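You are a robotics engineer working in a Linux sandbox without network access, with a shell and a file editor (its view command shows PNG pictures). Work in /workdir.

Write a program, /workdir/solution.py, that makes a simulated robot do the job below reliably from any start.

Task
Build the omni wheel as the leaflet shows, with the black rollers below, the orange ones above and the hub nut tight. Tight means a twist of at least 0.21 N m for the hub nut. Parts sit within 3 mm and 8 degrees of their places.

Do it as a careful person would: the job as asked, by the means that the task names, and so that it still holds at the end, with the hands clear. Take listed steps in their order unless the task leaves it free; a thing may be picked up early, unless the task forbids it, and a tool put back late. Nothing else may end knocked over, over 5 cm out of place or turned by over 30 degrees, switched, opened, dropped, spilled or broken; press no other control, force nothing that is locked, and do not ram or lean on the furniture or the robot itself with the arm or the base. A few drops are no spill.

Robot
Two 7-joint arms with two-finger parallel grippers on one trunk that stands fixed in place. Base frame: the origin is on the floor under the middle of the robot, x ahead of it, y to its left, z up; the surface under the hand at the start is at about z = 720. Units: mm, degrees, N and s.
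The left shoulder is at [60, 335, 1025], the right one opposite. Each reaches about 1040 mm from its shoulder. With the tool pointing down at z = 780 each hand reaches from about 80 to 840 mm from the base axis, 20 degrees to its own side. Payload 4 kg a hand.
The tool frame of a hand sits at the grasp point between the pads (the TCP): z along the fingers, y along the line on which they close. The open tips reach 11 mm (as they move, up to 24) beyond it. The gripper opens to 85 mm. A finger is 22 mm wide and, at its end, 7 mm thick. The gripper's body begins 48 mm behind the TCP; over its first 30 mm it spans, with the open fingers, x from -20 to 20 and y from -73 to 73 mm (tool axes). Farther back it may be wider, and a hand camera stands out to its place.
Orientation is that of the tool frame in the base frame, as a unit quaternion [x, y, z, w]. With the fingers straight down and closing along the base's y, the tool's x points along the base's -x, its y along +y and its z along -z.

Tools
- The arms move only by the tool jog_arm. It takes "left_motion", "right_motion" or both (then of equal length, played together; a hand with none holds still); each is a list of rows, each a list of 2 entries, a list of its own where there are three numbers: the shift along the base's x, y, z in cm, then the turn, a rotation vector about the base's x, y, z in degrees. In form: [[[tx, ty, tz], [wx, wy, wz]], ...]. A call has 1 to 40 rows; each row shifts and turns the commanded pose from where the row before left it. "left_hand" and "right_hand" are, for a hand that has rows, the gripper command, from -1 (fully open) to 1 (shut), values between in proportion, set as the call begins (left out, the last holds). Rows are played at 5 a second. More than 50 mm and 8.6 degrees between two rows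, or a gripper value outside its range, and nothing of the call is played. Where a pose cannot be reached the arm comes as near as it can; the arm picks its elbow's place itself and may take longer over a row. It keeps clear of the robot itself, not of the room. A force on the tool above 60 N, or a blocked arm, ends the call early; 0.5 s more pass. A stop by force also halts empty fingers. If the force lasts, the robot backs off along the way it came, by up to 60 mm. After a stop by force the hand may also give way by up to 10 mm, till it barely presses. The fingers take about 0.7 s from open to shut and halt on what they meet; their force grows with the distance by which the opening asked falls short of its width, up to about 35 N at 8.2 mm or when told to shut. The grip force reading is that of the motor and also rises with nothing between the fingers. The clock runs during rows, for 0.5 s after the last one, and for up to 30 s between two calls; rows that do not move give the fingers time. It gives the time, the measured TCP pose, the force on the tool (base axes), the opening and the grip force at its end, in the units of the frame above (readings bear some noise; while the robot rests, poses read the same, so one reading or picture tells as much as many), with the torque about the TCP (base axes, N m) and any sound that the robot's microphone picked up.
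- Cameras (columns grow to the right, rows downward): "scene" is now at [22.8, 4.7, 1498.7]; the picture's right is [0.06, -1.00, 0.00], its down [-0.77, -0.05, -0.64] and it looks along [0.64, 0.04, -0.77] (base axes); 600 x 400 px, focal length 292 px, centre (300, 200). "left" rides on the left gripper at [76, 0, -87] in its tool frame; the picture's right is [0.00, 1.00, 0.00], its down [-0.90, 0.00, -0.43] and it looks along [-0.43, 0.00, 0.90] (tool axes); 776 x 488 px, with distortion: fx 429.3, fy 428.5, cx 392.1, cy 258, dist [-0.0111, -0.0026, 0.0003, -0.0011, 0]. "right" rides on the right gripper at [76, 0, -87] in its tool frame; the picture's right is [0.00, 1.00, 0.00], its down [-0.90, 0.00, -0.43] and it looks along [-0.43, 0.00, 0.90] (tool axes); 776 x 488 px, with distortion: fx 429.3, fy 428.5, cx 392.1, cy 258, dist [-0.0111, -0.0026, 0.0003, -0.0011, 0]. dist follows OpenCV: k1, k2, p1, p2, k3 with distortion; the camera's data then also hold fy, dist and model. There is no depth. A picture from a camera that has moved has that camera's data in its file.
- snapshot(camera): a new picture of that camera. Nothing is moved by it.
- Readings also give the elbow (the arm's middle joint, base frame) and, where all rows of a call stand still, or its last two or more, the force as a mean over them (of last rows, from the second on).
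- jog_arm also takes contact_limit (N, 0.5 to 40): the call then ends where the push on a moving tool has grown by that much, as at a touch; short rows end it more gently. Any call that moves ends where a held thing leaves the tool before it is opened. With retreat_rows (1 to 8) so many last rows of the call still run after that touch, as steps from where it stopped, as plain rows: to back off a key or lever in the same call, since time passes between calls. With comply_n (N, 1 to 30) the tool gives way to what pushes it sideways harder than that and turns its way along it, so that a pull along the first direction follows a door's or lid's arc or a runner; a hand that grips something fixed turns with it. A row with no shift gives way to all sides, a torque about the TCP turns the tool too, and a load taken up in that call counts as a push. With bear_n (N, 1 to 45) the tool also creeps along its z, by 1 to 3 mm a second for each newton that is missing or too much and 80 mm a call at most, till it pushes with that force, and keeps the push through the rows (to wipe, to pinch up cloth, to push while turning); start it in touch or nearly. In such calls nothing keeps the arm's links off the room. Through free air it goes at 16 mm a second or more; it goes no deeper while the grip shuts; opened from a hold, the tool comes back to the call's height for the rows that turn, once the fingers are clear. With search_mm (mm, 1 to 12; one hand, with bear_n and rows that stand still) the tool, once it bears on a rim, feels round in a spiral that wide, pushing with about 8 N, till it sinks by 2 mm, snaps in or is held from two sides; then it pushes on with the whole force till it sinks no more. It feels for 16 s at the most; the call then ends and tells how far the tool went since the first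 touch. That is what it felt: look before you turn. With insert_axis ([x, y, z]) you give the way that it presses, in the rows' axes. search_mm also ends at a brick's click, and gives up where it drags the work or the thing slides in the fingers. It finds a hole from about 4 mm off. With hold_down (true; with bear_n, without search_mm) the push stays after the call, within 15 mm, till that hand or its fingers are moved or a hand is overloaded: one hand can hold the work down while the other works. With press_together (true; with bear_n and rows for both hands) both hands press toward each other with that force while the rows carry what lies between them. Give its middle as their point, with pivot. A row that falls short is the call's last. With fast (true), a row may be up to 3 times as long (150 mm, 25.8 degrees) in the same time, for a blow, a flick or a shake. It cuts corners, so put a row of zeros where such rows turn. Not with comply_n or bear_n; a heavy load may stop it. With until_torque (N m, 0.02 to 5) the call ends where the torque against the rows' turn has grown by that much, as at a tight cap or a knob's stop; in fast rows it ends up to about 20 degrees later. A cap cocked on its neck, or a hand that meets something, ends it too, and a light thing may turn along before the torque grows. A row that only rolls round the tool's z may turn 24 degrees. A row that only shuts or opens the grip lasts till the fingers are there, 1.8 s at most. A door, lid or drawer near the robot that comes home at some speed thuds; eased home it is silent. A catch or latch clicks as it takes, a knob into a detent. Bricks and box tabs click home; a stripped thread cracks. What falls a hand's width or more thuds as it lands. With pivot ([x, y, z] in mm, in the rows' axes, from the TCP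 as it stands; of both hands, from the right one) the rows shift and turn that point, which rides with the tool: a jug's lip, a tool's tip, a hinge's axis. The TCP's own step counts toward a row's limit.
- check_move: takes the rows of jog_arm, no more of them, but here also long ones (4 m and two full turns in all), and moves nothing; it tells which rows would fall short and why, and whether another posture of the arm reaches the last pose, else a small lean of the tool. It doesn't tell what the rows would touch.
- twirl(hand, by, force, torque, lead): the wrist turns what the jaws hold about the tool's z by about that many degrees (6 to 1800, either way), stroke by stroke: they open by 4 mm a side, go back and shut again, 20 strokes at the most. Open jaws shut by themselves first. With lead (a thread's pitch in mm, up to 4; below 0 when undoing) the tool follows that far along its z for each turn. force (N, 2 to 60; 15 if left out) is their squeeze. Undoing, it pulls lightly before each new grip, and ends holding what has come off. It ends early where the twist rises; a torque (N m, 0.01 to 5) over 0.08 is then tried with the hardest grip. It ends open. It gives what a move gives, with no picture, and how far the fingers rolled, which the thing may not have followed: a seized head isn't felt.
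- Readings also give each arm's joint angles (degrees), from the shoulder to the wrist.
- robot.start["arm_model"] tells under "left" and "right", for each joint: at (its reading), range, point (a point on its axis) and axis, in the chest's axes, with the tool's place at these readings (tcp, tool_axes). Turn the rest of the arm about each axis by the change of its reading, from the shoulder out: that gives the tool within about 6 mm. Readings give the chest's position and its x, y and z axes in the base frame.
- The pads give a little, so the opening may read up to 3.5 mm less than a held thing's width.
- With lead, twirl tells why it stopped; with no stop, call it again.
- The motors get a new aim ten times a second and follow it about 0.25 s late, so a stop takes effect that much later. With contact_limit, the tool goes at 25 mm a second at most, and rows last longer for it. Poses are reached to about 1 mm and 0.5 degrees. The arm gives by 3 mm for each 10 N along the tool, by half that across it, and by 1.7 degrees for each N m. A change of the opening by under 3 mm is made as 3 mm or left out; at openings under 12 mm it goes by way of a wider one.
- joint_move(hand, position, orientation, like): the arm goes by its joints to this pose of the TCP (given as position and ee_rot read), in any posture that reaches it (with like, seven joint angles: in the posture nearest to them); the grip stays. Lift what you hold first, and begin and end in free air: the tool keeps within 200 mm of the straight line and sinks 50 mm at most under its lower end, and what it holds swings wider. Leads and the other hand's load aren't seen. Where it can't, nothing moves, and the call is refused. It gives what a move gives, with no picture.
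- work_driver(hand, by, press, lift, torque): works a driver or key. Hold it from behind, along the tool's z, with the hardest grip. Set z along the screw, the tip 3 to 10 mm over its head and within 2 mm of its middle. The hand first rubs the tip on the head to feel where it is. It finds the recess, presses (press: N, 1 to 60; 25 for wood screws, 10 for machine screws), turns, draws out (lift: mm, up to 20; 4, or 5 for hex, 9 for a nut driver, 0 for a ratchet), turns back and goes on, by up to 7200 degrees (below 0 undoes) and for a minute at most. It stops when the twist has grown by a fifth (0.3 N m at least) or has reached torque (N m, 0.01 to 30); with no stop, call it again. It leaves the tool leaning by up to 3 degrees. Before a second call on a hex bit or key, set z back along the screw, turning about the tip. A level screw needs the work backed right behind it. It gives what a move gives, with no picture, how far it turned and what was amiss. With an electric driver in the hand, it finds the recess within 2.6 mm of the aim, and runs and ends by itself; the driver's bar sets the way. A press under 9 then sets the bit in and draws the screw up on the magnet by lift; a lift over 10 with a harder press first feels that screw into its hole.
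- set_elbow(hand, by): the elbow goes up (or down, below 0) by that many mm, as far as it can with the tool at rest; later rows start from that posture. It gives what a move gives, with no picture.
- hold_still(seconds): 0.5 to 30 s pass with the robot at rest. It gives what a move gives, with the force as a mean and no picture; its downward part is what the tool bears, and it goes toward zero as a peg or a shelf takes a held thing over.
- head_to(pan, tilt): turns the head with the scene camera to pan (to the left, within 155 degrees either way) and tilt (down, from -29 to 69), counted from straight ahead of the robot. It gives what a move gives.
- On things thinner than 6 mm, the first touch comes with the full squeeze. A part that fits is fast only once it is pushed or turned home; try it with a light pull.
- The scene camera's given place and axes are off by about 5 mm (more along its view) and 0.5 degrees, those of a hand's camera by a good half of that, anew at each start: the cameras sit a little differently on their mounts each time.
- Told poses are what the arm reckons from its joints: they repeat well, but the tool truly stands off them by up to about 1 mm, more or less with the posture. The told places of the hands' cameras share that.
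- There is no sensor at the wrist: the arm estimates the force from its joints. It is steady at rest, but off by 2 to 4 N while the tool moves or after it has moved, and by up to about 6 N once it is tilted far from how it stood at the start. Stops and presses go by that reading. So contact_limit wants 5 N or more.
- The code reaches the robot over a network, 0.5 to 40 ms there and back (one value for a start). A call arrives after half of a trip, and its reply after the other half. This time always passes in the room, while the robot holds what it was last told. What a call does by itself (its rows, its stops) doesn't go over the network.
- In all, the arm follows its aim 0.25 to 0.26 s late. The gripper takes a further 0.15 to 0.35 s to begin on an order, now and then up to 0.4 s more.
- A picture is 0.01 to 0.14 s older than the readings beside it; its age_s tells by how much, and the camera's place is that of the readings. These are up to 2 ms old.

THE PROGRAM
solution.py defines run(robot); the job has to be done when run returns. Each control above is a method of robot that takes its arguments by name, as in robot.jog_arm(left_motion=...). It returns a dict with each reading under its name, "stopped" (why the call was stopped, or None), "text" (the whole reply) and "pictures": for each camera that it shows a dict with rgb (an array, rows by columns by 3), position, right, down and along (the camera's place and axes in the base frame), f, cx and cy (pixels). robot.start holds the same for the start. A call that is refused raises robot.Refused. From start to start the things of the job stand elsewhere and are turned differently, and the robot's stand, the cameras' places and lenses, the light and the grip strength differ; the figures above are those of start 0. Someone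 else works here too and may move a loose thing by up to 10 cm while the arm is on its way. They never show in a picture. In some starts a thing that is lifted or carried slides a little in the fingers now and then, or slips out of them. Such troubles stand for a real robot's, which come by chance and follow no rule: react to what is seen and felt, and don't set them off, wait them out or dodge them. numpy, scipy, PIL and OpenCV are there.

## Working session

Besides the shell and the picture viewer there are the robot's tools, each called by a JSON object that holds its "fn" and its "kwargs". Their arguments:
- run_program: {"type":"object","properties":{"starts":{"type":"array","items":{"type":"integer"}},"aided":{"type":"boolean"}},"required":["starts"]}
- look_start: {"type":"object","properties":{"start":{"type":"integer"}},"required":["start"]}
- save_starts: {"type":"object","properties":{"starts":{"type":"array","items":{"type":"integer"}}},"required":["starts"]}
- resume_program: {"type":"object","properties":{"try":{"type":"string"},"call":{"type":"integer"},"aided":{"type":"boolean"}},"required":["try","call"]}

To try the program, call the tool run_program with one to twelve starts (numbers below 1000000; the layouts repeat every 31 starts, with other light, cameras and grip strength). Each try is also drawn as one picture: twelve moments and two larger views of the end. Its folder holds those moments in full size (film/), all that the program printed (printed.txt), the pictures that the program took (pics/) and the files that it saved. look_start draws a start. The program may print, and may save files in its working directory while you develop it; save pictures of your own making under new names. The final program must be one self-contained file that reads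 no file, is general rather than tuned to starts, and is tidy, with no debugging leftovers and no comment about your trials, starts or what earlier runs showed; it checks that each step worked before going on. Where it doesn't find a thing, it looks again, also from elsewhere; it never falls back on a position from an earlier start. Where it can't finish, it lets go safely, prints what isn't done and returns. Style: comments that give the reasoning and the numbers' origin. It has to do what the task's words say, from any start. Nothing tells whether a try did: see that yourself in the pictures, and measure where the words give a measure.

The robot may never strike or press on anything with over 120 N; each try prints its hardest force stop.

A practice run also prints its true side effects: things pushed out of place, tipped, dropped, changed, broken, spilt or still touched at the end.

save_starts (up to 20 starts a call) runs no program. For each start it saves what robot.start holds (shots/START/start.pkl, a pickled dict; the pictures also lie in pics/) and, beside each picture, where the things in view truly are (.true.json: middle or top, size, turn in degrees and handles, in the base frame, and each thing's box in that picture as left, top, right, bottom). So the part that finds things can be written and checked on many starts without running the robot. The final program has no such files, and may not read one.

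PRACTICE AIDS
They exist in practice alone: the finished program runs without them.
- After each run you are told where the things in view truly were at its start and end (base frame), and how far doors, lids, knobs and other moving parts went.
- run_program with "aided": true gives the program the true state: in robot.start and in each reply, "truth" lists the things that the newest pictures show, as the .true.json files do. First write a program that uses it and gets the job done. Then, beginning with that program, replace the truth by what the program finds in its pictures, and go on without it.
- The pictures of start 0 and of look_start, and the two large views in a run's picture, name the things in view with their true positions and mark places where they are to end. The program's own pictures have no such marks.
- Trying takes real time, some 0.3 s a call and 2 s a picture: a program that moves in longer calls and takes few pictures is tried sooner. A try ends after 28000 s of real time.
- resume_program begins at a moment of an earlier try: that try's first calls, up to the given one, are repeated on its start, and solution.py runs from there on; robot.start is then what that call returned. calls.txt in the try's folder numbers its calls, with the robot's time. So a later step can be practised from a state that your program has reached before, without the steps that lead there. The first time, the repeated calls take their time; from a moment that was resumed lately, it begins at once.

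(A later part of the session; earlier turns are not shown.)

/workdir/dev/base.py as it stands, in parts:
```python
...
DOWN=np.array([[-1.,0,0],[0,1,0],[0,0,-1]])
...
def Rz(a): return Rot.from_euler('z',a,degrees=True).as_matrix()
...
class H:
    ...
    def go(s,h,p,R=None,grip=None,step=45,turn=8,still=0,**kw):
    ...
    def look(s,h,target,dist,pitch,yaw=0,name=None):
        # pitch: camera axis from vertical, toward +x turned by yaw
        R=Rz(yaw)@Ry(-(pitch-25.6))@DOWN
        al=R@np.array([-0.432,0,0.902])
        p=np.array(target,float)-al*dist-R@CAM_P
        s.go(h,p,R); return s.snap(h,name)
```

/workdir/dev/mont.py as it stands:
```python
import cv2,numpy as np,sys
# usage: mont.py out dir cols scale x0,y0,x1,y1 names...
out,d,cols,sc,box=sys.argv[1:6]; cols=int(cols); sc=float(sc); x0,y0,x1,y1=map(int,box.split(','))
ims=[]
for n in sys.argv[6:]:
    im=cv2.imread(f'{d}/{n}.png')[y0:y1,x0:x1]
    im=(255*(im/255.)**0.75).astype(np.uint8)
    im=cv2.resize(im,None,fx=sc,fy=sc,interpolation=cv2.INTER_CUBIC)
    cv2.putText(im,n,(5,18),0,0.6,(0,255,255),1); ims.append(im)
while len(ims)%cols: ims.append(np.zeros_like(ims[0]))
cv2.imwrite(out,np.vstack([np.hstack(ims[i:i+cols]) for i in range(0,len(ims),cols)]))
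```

```bash
cd /workdir; cat > dev/e2.py <<'E'
def run(robot):
    m=H(robot)
    C=np.array([592,-10,752])
    m.go('left',[450,350,1000],DOWN)
    m.go('right',[560,-60,900],DOWN)
    for yaw in (0,-30,-60,-90,-120,-150,-180):
        m.look('right',C,170,25.6,yaw,name=f'b_v{yaw}')
    m.go('right',[560,-60,900],Rz(-180)@DOWN)
    m.look('right',C,180,5,-180,name='b_top180')
    m.go('right',[560,-60,900],Rz(-90)@DOWN)
    m.go('right',[560,-60,900],DOWN)
    m.look('right',C+[0,0,15],230,68,30,name='b_low30')
    m.look('right',C+[0,0,15],230,68,0,name='b_low0')
    m.go('right',[560,-60,900],DOWN)
    m.go('right',[600,-150,900],DOWN)
    P=np.array([515,-195,750])
    m.look('right',P,135,25.6,0,name='r_v0')
    m.look('right',P,135,25.6,-90,name='r_v90')
    m.look('right',P,135,5,-180,name='r_top')
    m.go('right',[500,-200,900],Rz(-90)@DOWN)
    m.go('right',[450,-300,950],DOWN)
    P=np.array([697,170,755])
    m.go('left',[600,170,900],DOWN)
    m.look('left',P,150,25.6,0,name='m_v0')
    m.look('left',P,150,25.6,-90,name='m_v90')
    m.look('left',P,150,25.6,-180,name='m_v180')
    m.look('left',P,160,3,-180,name='m_top')
    m.go('left',[600,170,900],Rz(-90)@DOWN)
    m.look('left',P+[0,0,15],215,68,-30,name='m_low-30')
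    m.look('left',P+[0,0,15],215,68,0,name='m_low0')
    m.go('left',[600,170,900],DOWN)
    P=np.array([712,38,748])
    m.look('left',P,135,35,0,name='k_v0')
    m.look('left',P+[0,0,15],205,68,-30,name='k_low')
    m.go('left',[600,170,900],DOWN)
    m.go('left',[560,100,900],Rz(-60)@DOWN)
    m.look('left',C+[0,0,15],230,68,-60,name='b_low-60')
    m.look('left',C+[0,0,15],230,68,-90,name='b_low-90')
    m.go('left',[560,100,900],Rz(-60)@DOWN)
    m.go('left',[400,300,950],DOWN)
E
cat dev/base.py dev/e2.py > solution.py; python3 dev/mont.py pics/a.png runs/005_start1 4 1 200,0,600,488 g_85 g_30 g_19 g_0
```

```text
(no output)
```

{"fn": "run_program", "kwargs": {"starts": [5]}}

```text
start 5: the program ran to its end; ended at 72 s after 62 calls; force stops 0; side effects: none; picture: runs/006_start5/film.png
truly, at the start (base frame, mm): black roller middle [515.0, 115.0, 750.0], turned -90.0 degrees; black roller middle [515.0, 175.0, 750.0], turned -90.0 degrees; black roller middle [515.0, 235.0, 750.0], turned -90.0 degrees; black roller middle [587.0, 115.0, 750.0], turned -90.0 degrees; black roller middle [587.0, 175.0, 750.0], turned -90.0 degrees; black roller middle [587.0, 235.0, 750.0], turned -90.0 degrees; orange roller middle [515.0, -135.0, 750.0], turned -90.0 degrees; orange roller middle [515.0, -195.0, 750.0], turned -90.0 degrees; orange roller middle [515.0, -255.0, 750.0], turned -90.0 degrees; orange roller middle [587.0, -135.0, 750.0], turned -90.0 degrees; orange roller middle [587.0, -195.0, 750.0], turned -90.0 degrees; orange roller middle [587.0, -255.0, 750.0], turned -90.0 degrees; middle plate middle [697.0, 170.0, 752.0], turned -90.0 degrees; cover plate middle [697.0, -190.0, 748.0], turned -90.0 degrees; thrust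 collar middle [712.0, 38.0, 744.0], turned -90.0 degrees; hub nut middle [712.0, -58.0, 747.0], turned -90.0 degrees
truly, at the end (base frame, mm): black roller middle [515.0, 115.0, 750.0], turned -90.0 degrees; black roller middle [515.0, 175.0, 750.0], turned -90.0 degrees; black roller middle [515.0, 235.0, 750.0], turned -90.0 degrees; black roller middle [587.0, 115.0, 750.0], turned -90.0 degrees; black roller middle [587.0, 175.0, 750.0], turned -90.0 degrees; black roller middle [587.0, 235.0, 750.0], turned -90.0 degrees; orange roller middle [515.0, -135.0, 750.0], turned -90.0 degrees; orange roller middle [515.0, -195.0, 750.0], turned -90.0 degrees; orange roller middle [515.0, -255.0, 750.0], turned -90.0 degrees; orange roller middle [587.0, -135.0, 750.0], turned -90.0 degrees; orange roller middle [587.0, -195.0, 750.0], turned -90.0 degrees; orange roller middle [587.0, -255.0, 750.0], turned -90.0 degrees; middle plate middle [741.0, 206.0, 752.0], turned -91.0 degrees; cover plate middle [697.0, -190.0, 748.0], turned -90.0 degrees; thrust collar middle [712.0, 38.0, 744.0], turned -90.0 degrees; hub nut middle [712.0, -58.0, 747.0], turned -90.0 degrees
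left t 46.9 at [703.3 166.7 803.2] err [ 6.3  7.9 -0.1] rot err [-0.25  0.08 51.72] F [-1.9, 1.7, 0.1] open 85.1 J [-5.4, 83.3, -90.3, 48.0, 85.0, 94.5, 175.6]
left t 47.7 at [702.6 166.1 803.8] err [16.8 -3.9  0.5] rot err [ -0.45   0.45 141.1 ] F [-2.1, 1.4, 0.7] open 85.1 J [-5.1, 86.7, -99.7, 48.4, 93.8, 99.1, 175.6]
left t 48.5 at [702.6 166.3 803.6] err [34.  -3.7 -1.7] rot err [-28.04  10.09 138.77] F [-2.1, 1.4, 0.8] open 85.1 J [-5.1, 86.7, -99.6, 48.4, 93.8, 99.1, 175.6]
left t 49.2 at [702.  166.3 804.8] err [102.   -3.7 -95.2] rot err [-0.34 -0.   51.1 ] F [-2.4, 1.9, 0.1] open 85.1 J [-5.2, 86.6, -99.6, 48.7, 93.7, 99.2, 175.3]
```

View /workdir/pics/a.png

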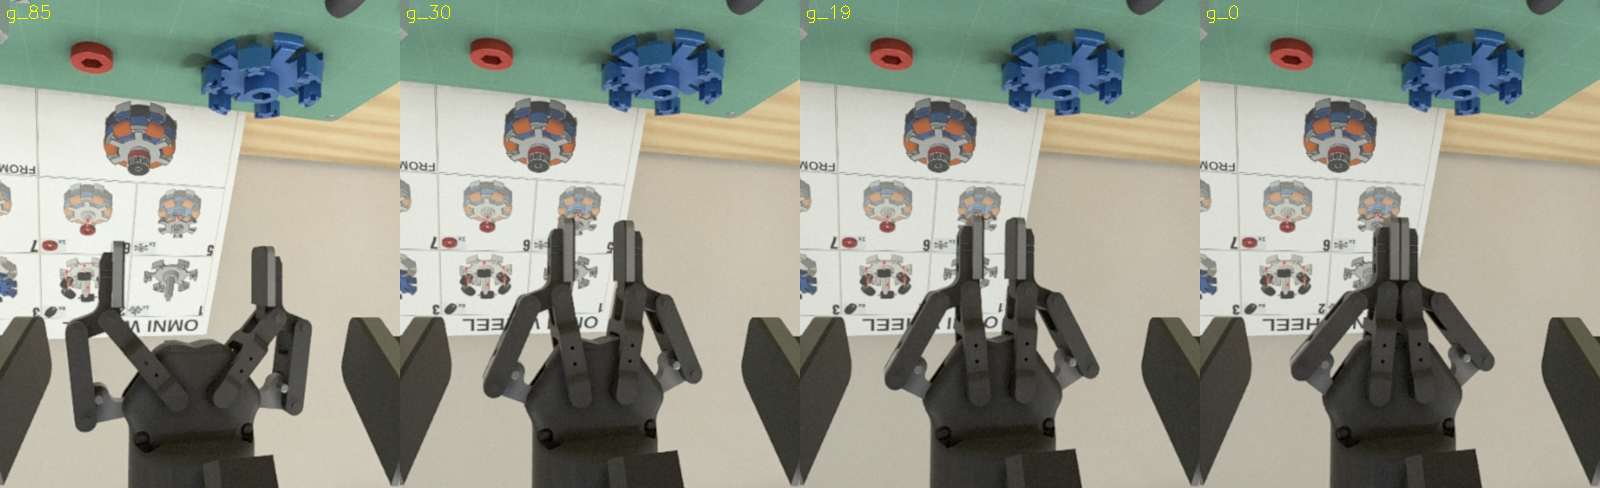

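```bash
cd /workdir; cat > dev/vis.py <<'E'
import numpy as np, cv2, pickle, glob
from scipy.spatial.transform import Rotation as Rot
from scipy.optimize import least_squares
from scipy.ndimage import map_coordinates, gaussian_filter
class Cam:
    def __init__(s,d):
        s.d=d; s.rgb=d['rgb']; s.p=np.array(d['position'],float)
        R=np.array([d['right'],d['down'],d['along']],float).T; u,_,v=np.linalg.svd(R); s.R=u@v
        s.f=np.array([d['f'],d.get('fy',d['f'])]); s.c=np.array([d['cx'],d['cy']]); s.k=np.array(d.get('dist',np.zeros(5)))
    def moved(s,x):
        import copy; c=copy.copy(s); c.p=s.p+s.R@x[:3]; c.R=s.R@Rot.from_rotvec(x[3:6],degrees=True).as_matrix(); return c
    def proj(s,P):
        q=(np.asarray(P,float)-s.p)@s.R; x=q[...,0]/q[...,2]; y=q[...,1]/q[...,2]; r=x*x+y*y; k=s.k
        g=1+k[0]*r+k[1]*r*r+k[4]*r**3
        return np.stack([x*g+2*k[2]*x*y+k[3]*(r+2*x*x), y*g+k[2]*(r+2*y*y)+2*k[3]*x*y],-1)*s.f+s.c-0.5*HALF
    def ray(s,uv):
        K=np.array([[s.f[0],0,s.c[0]-0.5*HALF],[0,s.f[1],s.c[1]-0.5*HALF],[0,0,1]])
        n=cv2.undistortPoints(np.asarray(uv,float).reshape(-1,1,2),K,s.k).reshape(-1,2)
        return np.c_[n,np.ones(len(n))]@s.R.T
    def onz(s,uv,z):
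        d=s.ray(uv); return s.p+d*((z-s.p[2])/d[:,2])[:,None]
    def ortho(s,c,z,half,res):
        a=np.arange(-half,half,res); X,Y=np.meshgrid(a,a,indexing='ij')
        P=np.stack([c[0]-X,c[1]-Y,np.full(X.shape,float(z))],-1); uv=s.proj(P).astype(np.float32)
        return cv2.remap(s.rgb,uv[...,0],uv[...,1],cv2.INTER_CUBIC)
HALF=1
def load(f): return Cam(pickle.load(open(f,'rb')))
E
cat > dev/g1.py <<'E'
import sys; sys.path.insert(0,'dev')
from vis import *
ims=[]
for n in ['b_v0','b_v-90','b_v-180','b_top180']:
    c=load(f'runs/006_start5/{n}.pkl'); im=c.ortho([592,-10],740,130,0.65).copy()
    for k in range(-2,3):
        for j in range(-2,3): cv2.circle(im,(int((130+50*k)/.65),int((130+50*j)/.65)),2,(255,0,0))
    ims.append(im)
cv2.imwrite('pics/a.png',np.hstack(ims)[:,:,::-1])
E
python3 dev/g1.py
```

```text
(no output)
```

View /workdir/pics/a.png

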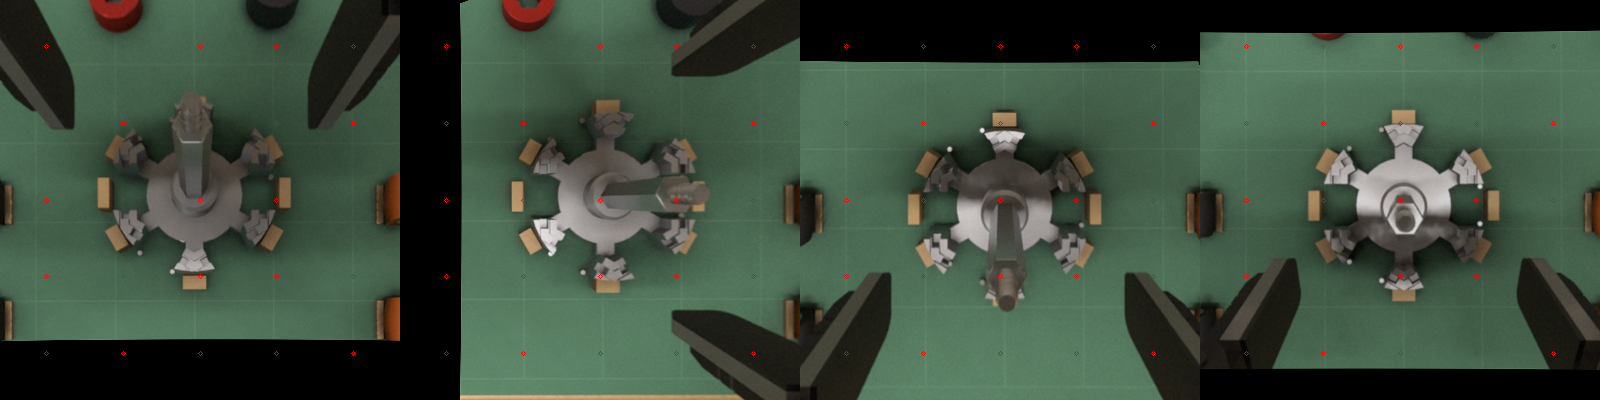

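```bash
cd /workdir; cat > dev/g2.py <<'E'
import sys; sys.path.insert(0,'dev')
from vis import *
def gridfit(c,ctr=(627,-10),x0=None,sp=(50,50),ret=False):
    g=c.rgb.astype(float); green=((g[...,1]>g[...,0]*1.2)&(g[...,1]>g[...,2]*1.08)&(g[...,1]>50)).astype(np.uint8)
    green=cv2.erode(cv2.medianBlur(green,5),np.ones((9,9)))
    L=gaussian_filter(np.log(g.sum(2)+10),0.8)
    P=[];T=[]
    for k in range(-2,3):
        for y in np.arange(-280,280,4.): P.append((ctr[0]+sp[0]*k,ctr[1]+y,740));T.append((0,1,0))
    for k in range(-5,6):
        for x in np.arange(-145,145,4.): P.append((ctr[0]+x,ctr[1]+sp[1]*k,740));T.append((1,0,0))
    P=np.array(P,float);T=np.array(T,float)
    x=np.zeros(6) if x0 is None else x0.copy()
    for rng in (22,8,4,3):
        cc=c.moved(x); dep=(P-cc.p)@cc.R[:,2]; uv=cc.proj(P)
        ok=(dep>50)&(dep<330)&(uv[:,0]>10)&(uv[:,0]<766)&(uv[:,1]>10)&(uv[:,1]<478)
        p,t,uv=P[ok],T[ok],uv[ok]; tt=cc.proj(p+t)-uv; tt/=np.linalg.norm(tt,axis=1)[:,None]; n=tt[:,::-1]*[1,-1]
        s=np.arange(-rng-3,rng+3.01,0.25); a=np.arange(-5,6)
        Q=uv[:,None,None]+n[:,None,None]*s[None,:,None,None]+tt[:,None,None]*a[None,None,:,None]
        v=map_coordinates(L,[Q[...,1],Q[...,0]],order=1,mode='nearest').mean(2); m=map_coordinates(green,[Q[...,1],Q[...,0]],order=0).min(2)
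        r=(v[:,12:-12]-np.maximum(v[:,:-24],v[:,24:])*0.0-0.5*(v[:,:-24]+v[:,24:]))*m[:,12:-12]*m[:,:-24]*m[:,24:]
        i=r.argmax(1); pk=r.max(1); good=pk>0.012; off=s[12:-12][i]
        tgt=(uv+n*off[:,None])[good]; p=p[good]; n=n[good]
        f=lambda x:np.r_[((c.moved(x).proj(p)-tgt)*n).sum(1),x[:3]*0.05,x[3:]*0.3]
        x=least_squares(f,x,loss='cauchy',f_scale=max(rng/8,.3)).x
    e=f(x)[:-6]
    return x,len(e),np.median(abs(e))
if __name__=='__main__':
    out={}
    for d in sys.argv[1:]:
      for fn in sorted(glob.glob(d+'/*.pkl')):
        if '/g_' in fn: continue
        c=load(fn); x,n,e=gridfit(c); out[fn]=x
        print(fn[-22:],np.round(x,2),n,round(e,2))
    pickle.dump(out,open('dev/gridposes.pkl','wb'))
E
python3 dev/g2.py runs/006_start5 runs/005_start1
```

```text
06_start5/b_low-60.pkl [ 0.66 -0.23 -5.66  0.03 -0.14 -0.07] 362 0.23
06_start5/b_low-90.pkl [ 0.5  -0.28 -4.6  -0.08 -0.12 -0.07] 297 0.02
/006_start5/b_low0.pkl [-3.13 -1.4   5.04 -0.09 -0.2   0.02] 338 0.25
006_start5/b_low30.pkl [-3.02 -1.7   4.64 -0.13 -0.19 -0.07] 348 0.24
06_start5/b_top180.pkl [-1.99 -2.86  4.33  0.02 -0.01  0.05] 454 0.24
006_start5/b_v-120.pkl [-1.7  -1.59  4.33  0.03 -0.15  0.02] 322 0.24
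006_start5/b_v-150.pkl [-1.73 -2.29  4.15 -0.09 -0.13  0.03] 335 0.24
006_start5/b_v-180.pkl [-2.48 -2.52  4.18 -0.02 -0.03  0.06] 363 0.23
/006_start5/b_v-30.pkl [-2.66 -1.28  4.41 -0.08 -0.14  0.06] 380 0.21
/006_start5/b_v-60.pkl [-2.49 -0.92  4.4   0.02 -0.15  0.12] 321 0.22
/006_start5/b_v-90.pkl [-1.84 -1.04  3.66  0.11 -0.13  0.01] 292 0.23
ns/006_start5/b_v0.pkl [-3.06 -1.86  4.4  -0.16 -0.22 -0.  ] 382 0.25
s/006_start5/k_low.pkl [ 0.96 -0.99 -5.01 -0.08 -0.14 -0.1 ] 309 0.01
ns/006_start5/k_v0.pkl [ 1.45 -1.25 -5.48  0.16 -0.22 -0.08] 238 0.24
06_start5/m_low-30.pkl [ 1.34 -0.45 -5.15  0.03 -0.12 -0.15] 359 0.01
/006_start5/m_low0.pkl [ 1.39 -1.07 -5.31 -0.06 -0.01 -0.06] 361 0.23
s/006_start5/m_top.pkl [ 0.66 -0.51 -5.23  0.11 -0.09 -0.05] 296 0.02
ns/006_start5/m_v0.pkl [ 0.28 -1.11 -5.16  0.12  0.01 -0.02] 249 0.22
/006_start5/m_v180.pkl [ 0.61 -0.49 -5.19  0.1  -0.09 -0.04] 294 0.04
s/006_start5/m_v90.pkl [ 0.58 -0.31 -5.28  0.08 -0.08 -0.04] 297 0.03
s/006_start5/r_top.pkl [-1.77 -1.49  4.29  0.28 -0.21  0.04] 150 0.25
ns/006_start5/r_v0.pkl [-3.19 -2.4   4.23 -0.31 -0.18  0.09] 119 0.2
s/006_start5/r_v90.pkl [-2.85 -0.69  4.26  0.23  0.1  -0.02] 127 0.23
/005_start1/b_low0.pkl [-1.47  2.74 -1.74  0.3  -0.22 -0.21] 323 0.23
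005_start1/b_low45.pkl [-1.84  3.79 -2.76  0.38 -0.11 -0.23] 339 0.24
005_start1/b_low90.pkl [-0.47  3.73 -2.18  0.25 -0.11 -0.2 ] 342 0.23
/005_start1/b_top0.pkl [-2.2   4.17 -2.06  0.21 -0.27  0.03] 365 0.24
05_start1/b_top180.pkl [-1.25  2.84 -2.34  0.28 -0.14 -0.08] 321 0.22
ns/005_start1/b_v0.pkl [-1.18  1.74 -1.48  0.26 -0.32 -0.12] 360 0.24
/005_start1/b_v120.pkl [-1.51  2.97 -2.47  0.26 -0.11 -0.09] 317 0.19
/005_start1/b_v150.pkl [-1.32  3.05 -2.55  0.3  -0.15 -0.09] 316 0.22
/005_start1/b_v180.pkl [-1.38  2.98 -2.54  0.28 -0.13 -0.09] 318 0.22
s/005_start1/b_v30.pkl [-1.43  3.05 -2.04  0.19 -0.22 -0.04] 376 0.24
s/005_start1/b_v60.pkl [-1.44  2.9  -2.47  0.19 -0.12 -0.1 ] 307 0.22
s/005_start1/b_v90.pkl [-1.37  3.   -2.71  0.27 -0.1  -0.06] 316 0.19
005_start1/c_low30.pkl [-1.31  3.41 -1.91  0.13 -0.14 -0.09] 313 0.02
ns/005_start1/c_v0.pkl [-2.61  3.2  -1.59  0.56 -0.06 -0.01] 222 0.24
s/005_start1/c_v90.pkl [-1.6   2.79 -2.13  0.2  -0.06 -0.09] 271 0.02
s/005_start1/k_low.pkl [-0.28  2.84 -4.29  0.08 -0.06  0.32] 219 0.02
ns/005_start1/k_v0.pkl [-0.47  1.8  -4.75  0.11 -0.22  0.11] 204 0.01
05_start1/m_low-30.pkl [-0.48  2.11 -4.7   0.13 -0.06  0.21] 298 0.01
/005_start1/m_low0.pkl [-0.44  1.9  -4.78  0.07 -0.03  0.17] 312 0.22
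ns/005_start1/m_v0.pkl [-0.9   1.81 -4.81  0.15 -0.04  0.2 ] 221 0.2
/005_start1/m_v180.pkl [-0.91  1.9  -4.96  0.11 -0.26  0.26] 239 0.23
s/005_start1/m_v90.pkl [-0.35  1.59 -4.7   0.03 -0.11  0.14] 210 0.24
s/005_start1/n_low.pkl [-1.08  3.28 -2.4   0.15 -0.1  -0.12] 232 0.2
ns/005_start1/n_v0.pkl [-1.37  3.45 -2.03  0.55 -0.22 -0.06] 180 0.23
/005_start1/r_low0.pkl [-1.37  2.67 -2.17  0.11 -0.17 -0.08] 196 0.23
005_start1/r_low90.pkl [-1.27  2.68 -3.01  0.23 -0.14 -0.11] 148 0.15
ns/005_start1/r_v0.pkl [-1.24  2.53 -2.21 -0.03 -0.06 -0.05] 173 0.19
s/005_start1/r_v90.pkl [-0.8   2.59 -2.85  0.14 -0.19 -0.1 ] 132 0.07
```

```bash
cd /workdir; cat >> dev/vis.py <<'E'
GP=None
def gl(n):
    global GP
    if GP is None: GP=pickle.load(open('dev/gridposes.pkl','rb'))
    fn=('runs/006_start5/' if n[0]=='5' else 'runs/005_start1/')+n[2:]+'.pkl'
    return load(fn).moved(GP[fn])
def plane(c,o,eu,ev,ur,vr,res,tick=5,label='',raw=False):
    u=np.arange(ur[0],ur[1],res); v=np.arange(vr[1],vr[0],-res); U,V=np.meshgrid(u,v)
    P=np.array(o,float)+U[...,None]*np.array(eu,float)+V[...,None]*np.array(ev,float); uv=c.proj(P).astype(np.float32)
    im=cv2.remap(c.rgb,uv[...,0],uv[...,1],cv2.INTER_CUBIC)
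    if raw: return im
    return deco(im,ur,vr,res,tick,label)
def deco(im,ur,vr,res,tick=5,label=''):
    im=im.astype(float); im=(255*(np.clip(im/np.percentile(im,99.5),0,1))**0.8).astype(np.uint8).copy()
    for a in range(int(np.ceil(ur[0]/tick))*tick,int(ur[1])+1,tick):
        x=int(round((a-ur[0])/res)); cv2.putText(im,str(a),(x-8,im.shape[0]-4),0,0.38,(255,255,0),1)
        for b in range(int(np.ceil(vr[0]/tick))*tick,int(vr[1])+1,tick):
            y=int(round((vr[1]-b)/res)); cv2.circle(im,(x,y),1,(255,0,0),-1)
    for b in range(int(np.ceil(vr[0]/tick))*tick,int(vr[1])+1,tick):
        cv2.putText(im,str(b),(2,int(round((vr[1]-b)/res))+4),0,0.38,(255,255,0),1)
    cv2.putText(im,label,(30,14),0,0.5,(255,255,255),1)
    return im
def save(fn,rows):
    rs=[]
    for r in rows:
        h=max(i.shape[0] for i in r); rs.append(np.hstack([np.pad(i,((0,h-i.shape[0]),(0,0),(0,0))) for i in r]))
    w=max(r.shape[1] for r in rs); cv2.imwrite(fn,np.vstack([np.pad(r,((0,0),(0,w-r.shape[1]),(0,0))) for r in rs])[:,:,::-1])
E
cat > dev/g3.py <<'E'
import sys; sys.path.insert(0,'dev')
from vis import *
a=plane(gl('5:b_low-90'),[592,-10,740],[1,0,0],[0,0,1],(-65,65),(-20,80),0.15,label='b_low-90 plane y=0')
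b=plane(gl('5:b_low0'),[592,-10,740],[0,-1,0],[0,0,1],(-65,25),(-20,80),0.15,label='b_low0 plane x=0')
save('pics/a.png',[[a,b]])
E
python3 dev/g3.py
```

```text
(no output)
```

View /workdir/pics/a.png

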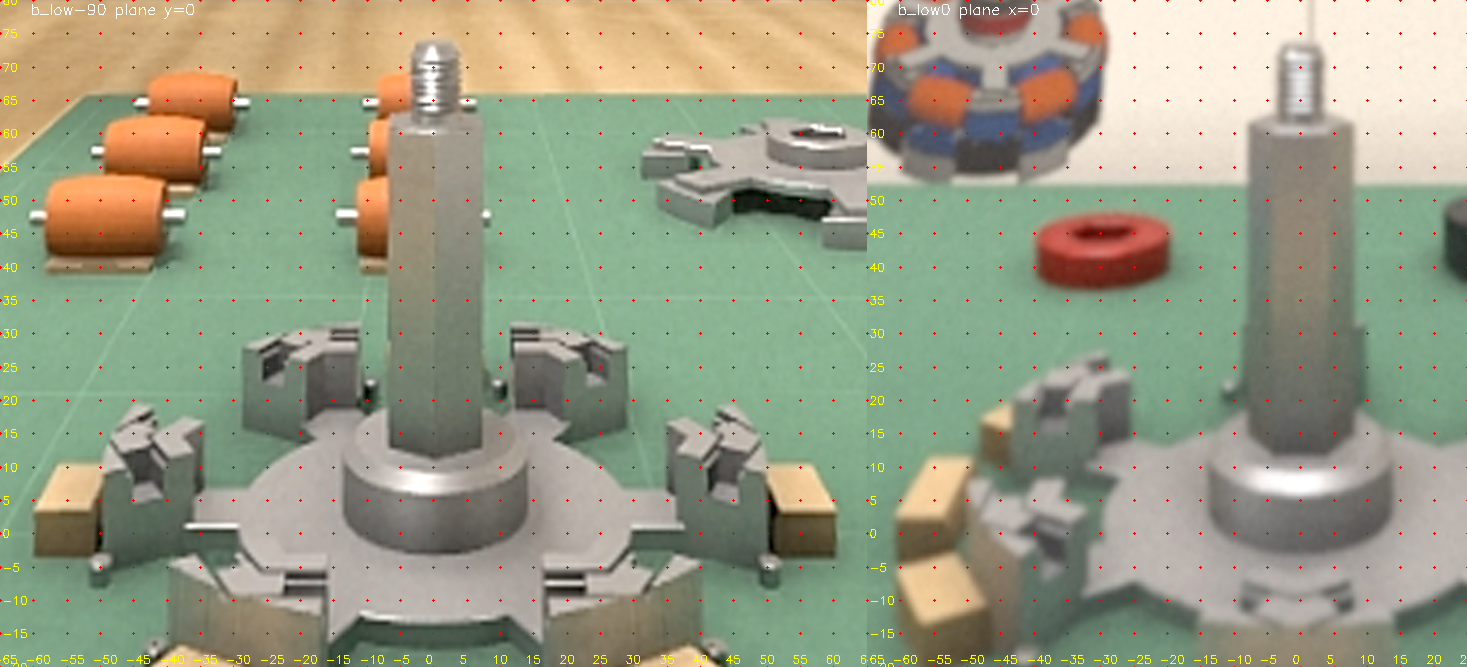

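```bash
cd /workdir; cat > dev/g3.py <<'E'
import sys; sys.path.insert(0,'dev')
from vis import *
def e(a): return np.array([np.cos(np.radians(a)),np.sin(np.radians(a)),0])
def post(n,ctr,ang,z):
    # gap frame: ang = direction of the gap; v radial, u tangential
    c=gl(n); rel=c.p-np.array([*ctr,740])
    return plane(c,[*ctr,740+z],e(ang-90),e(ang),(5,36),(18,52),0.08,tick=5,label=f'{n} z{z} cam u{rel@e(ang-90):.0f} v{rel@e(ang):.0f} h{rel[2]:.0f}')
C=(592,-10)
M=(697,170)
save('pics/a.png',[[post('5:b_v0',C,210,15),post('5:b_v-180',C,30,15),post('5:b_top180',C,90,15),post('5:b_v-90',C,90,15)],
 [post('1:m_v0',M,180,25),post('1:m_v0',M,240,25),post('1:m_v90',M,300,25),post('1:m_v180',M,0,25)]])
E
python3 dev/g3.py
```

```text
(no output)
```

View /workdir/pics/a.png

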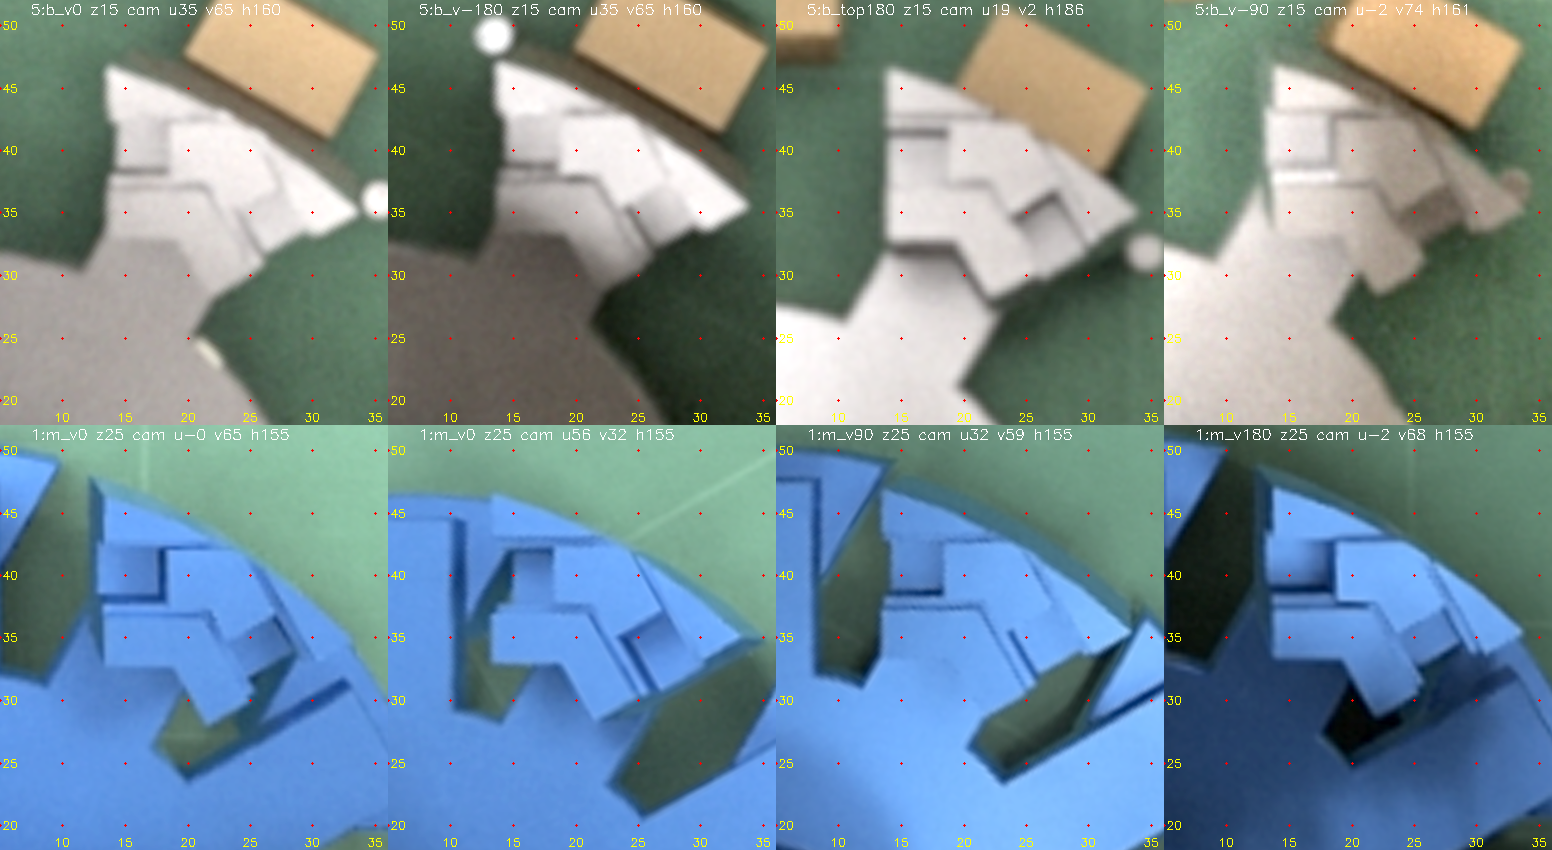

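```bash
cd /workdir; cat > dev/g3.py <<'E'
import sys; sys.path.insert(0,'dev')
from vis import *
X=[1,0,0];Y=[0,-1,0];Z=[0,0,1]
r1=[plane(gl('5:r_top'),[515,-195,749.5],Y,X,(-18,18),(-22,22),0.11,label='roller z9.5'),
 plane(gl('5:b_low-90'),[587,-135,740],X,Z,(-22,22),(-10,30),0.11,label='roller side'),
 plane(gl('1:k_v0'),[712,38,749],Y,X,(-20,20),(-22,22),0.11,label='collar z9'),
 plane(gl('1:n_v0'),[712,-58,754],Y,X,(-20,20),(-22,22),0.11,label='nut z14')]
r2=[plane(gl('1:m_low0'),[697,170,740],Y,Z,(-55,55),(-25,45),0.15,label='mid plane x=0'),
 plane(gl('1:k_low'),[712,38,740],[-.5,-.866,0],Z,(-20,20),(-12,22),0.11,label='collar'),
 plane(gl('1:n_low'),[712,-58,740],[.707,-.707,0],Z,(-20,20),(-12,22),0.11,label='nut')]
r3=[plane(gl('1:m_v0'),[697,170,752],Y,X,(-5,55),(-55,15),0.15,label='mid z12'),
 plane(gl('1:m_v90'),[697,170,752],Y,X,(-5,55),(-55,15),0.15,label='mid z12 v90'),
 plane(gl('1:c_low30'),[665,-133,740],[.5,-.866,0],Z,(-55,55),(-25,35),0.15,label='cover')]
save('pics/a.png',[r1,r2,r3])
E
python3 dev/g3.py
```

```text
(no output)
```

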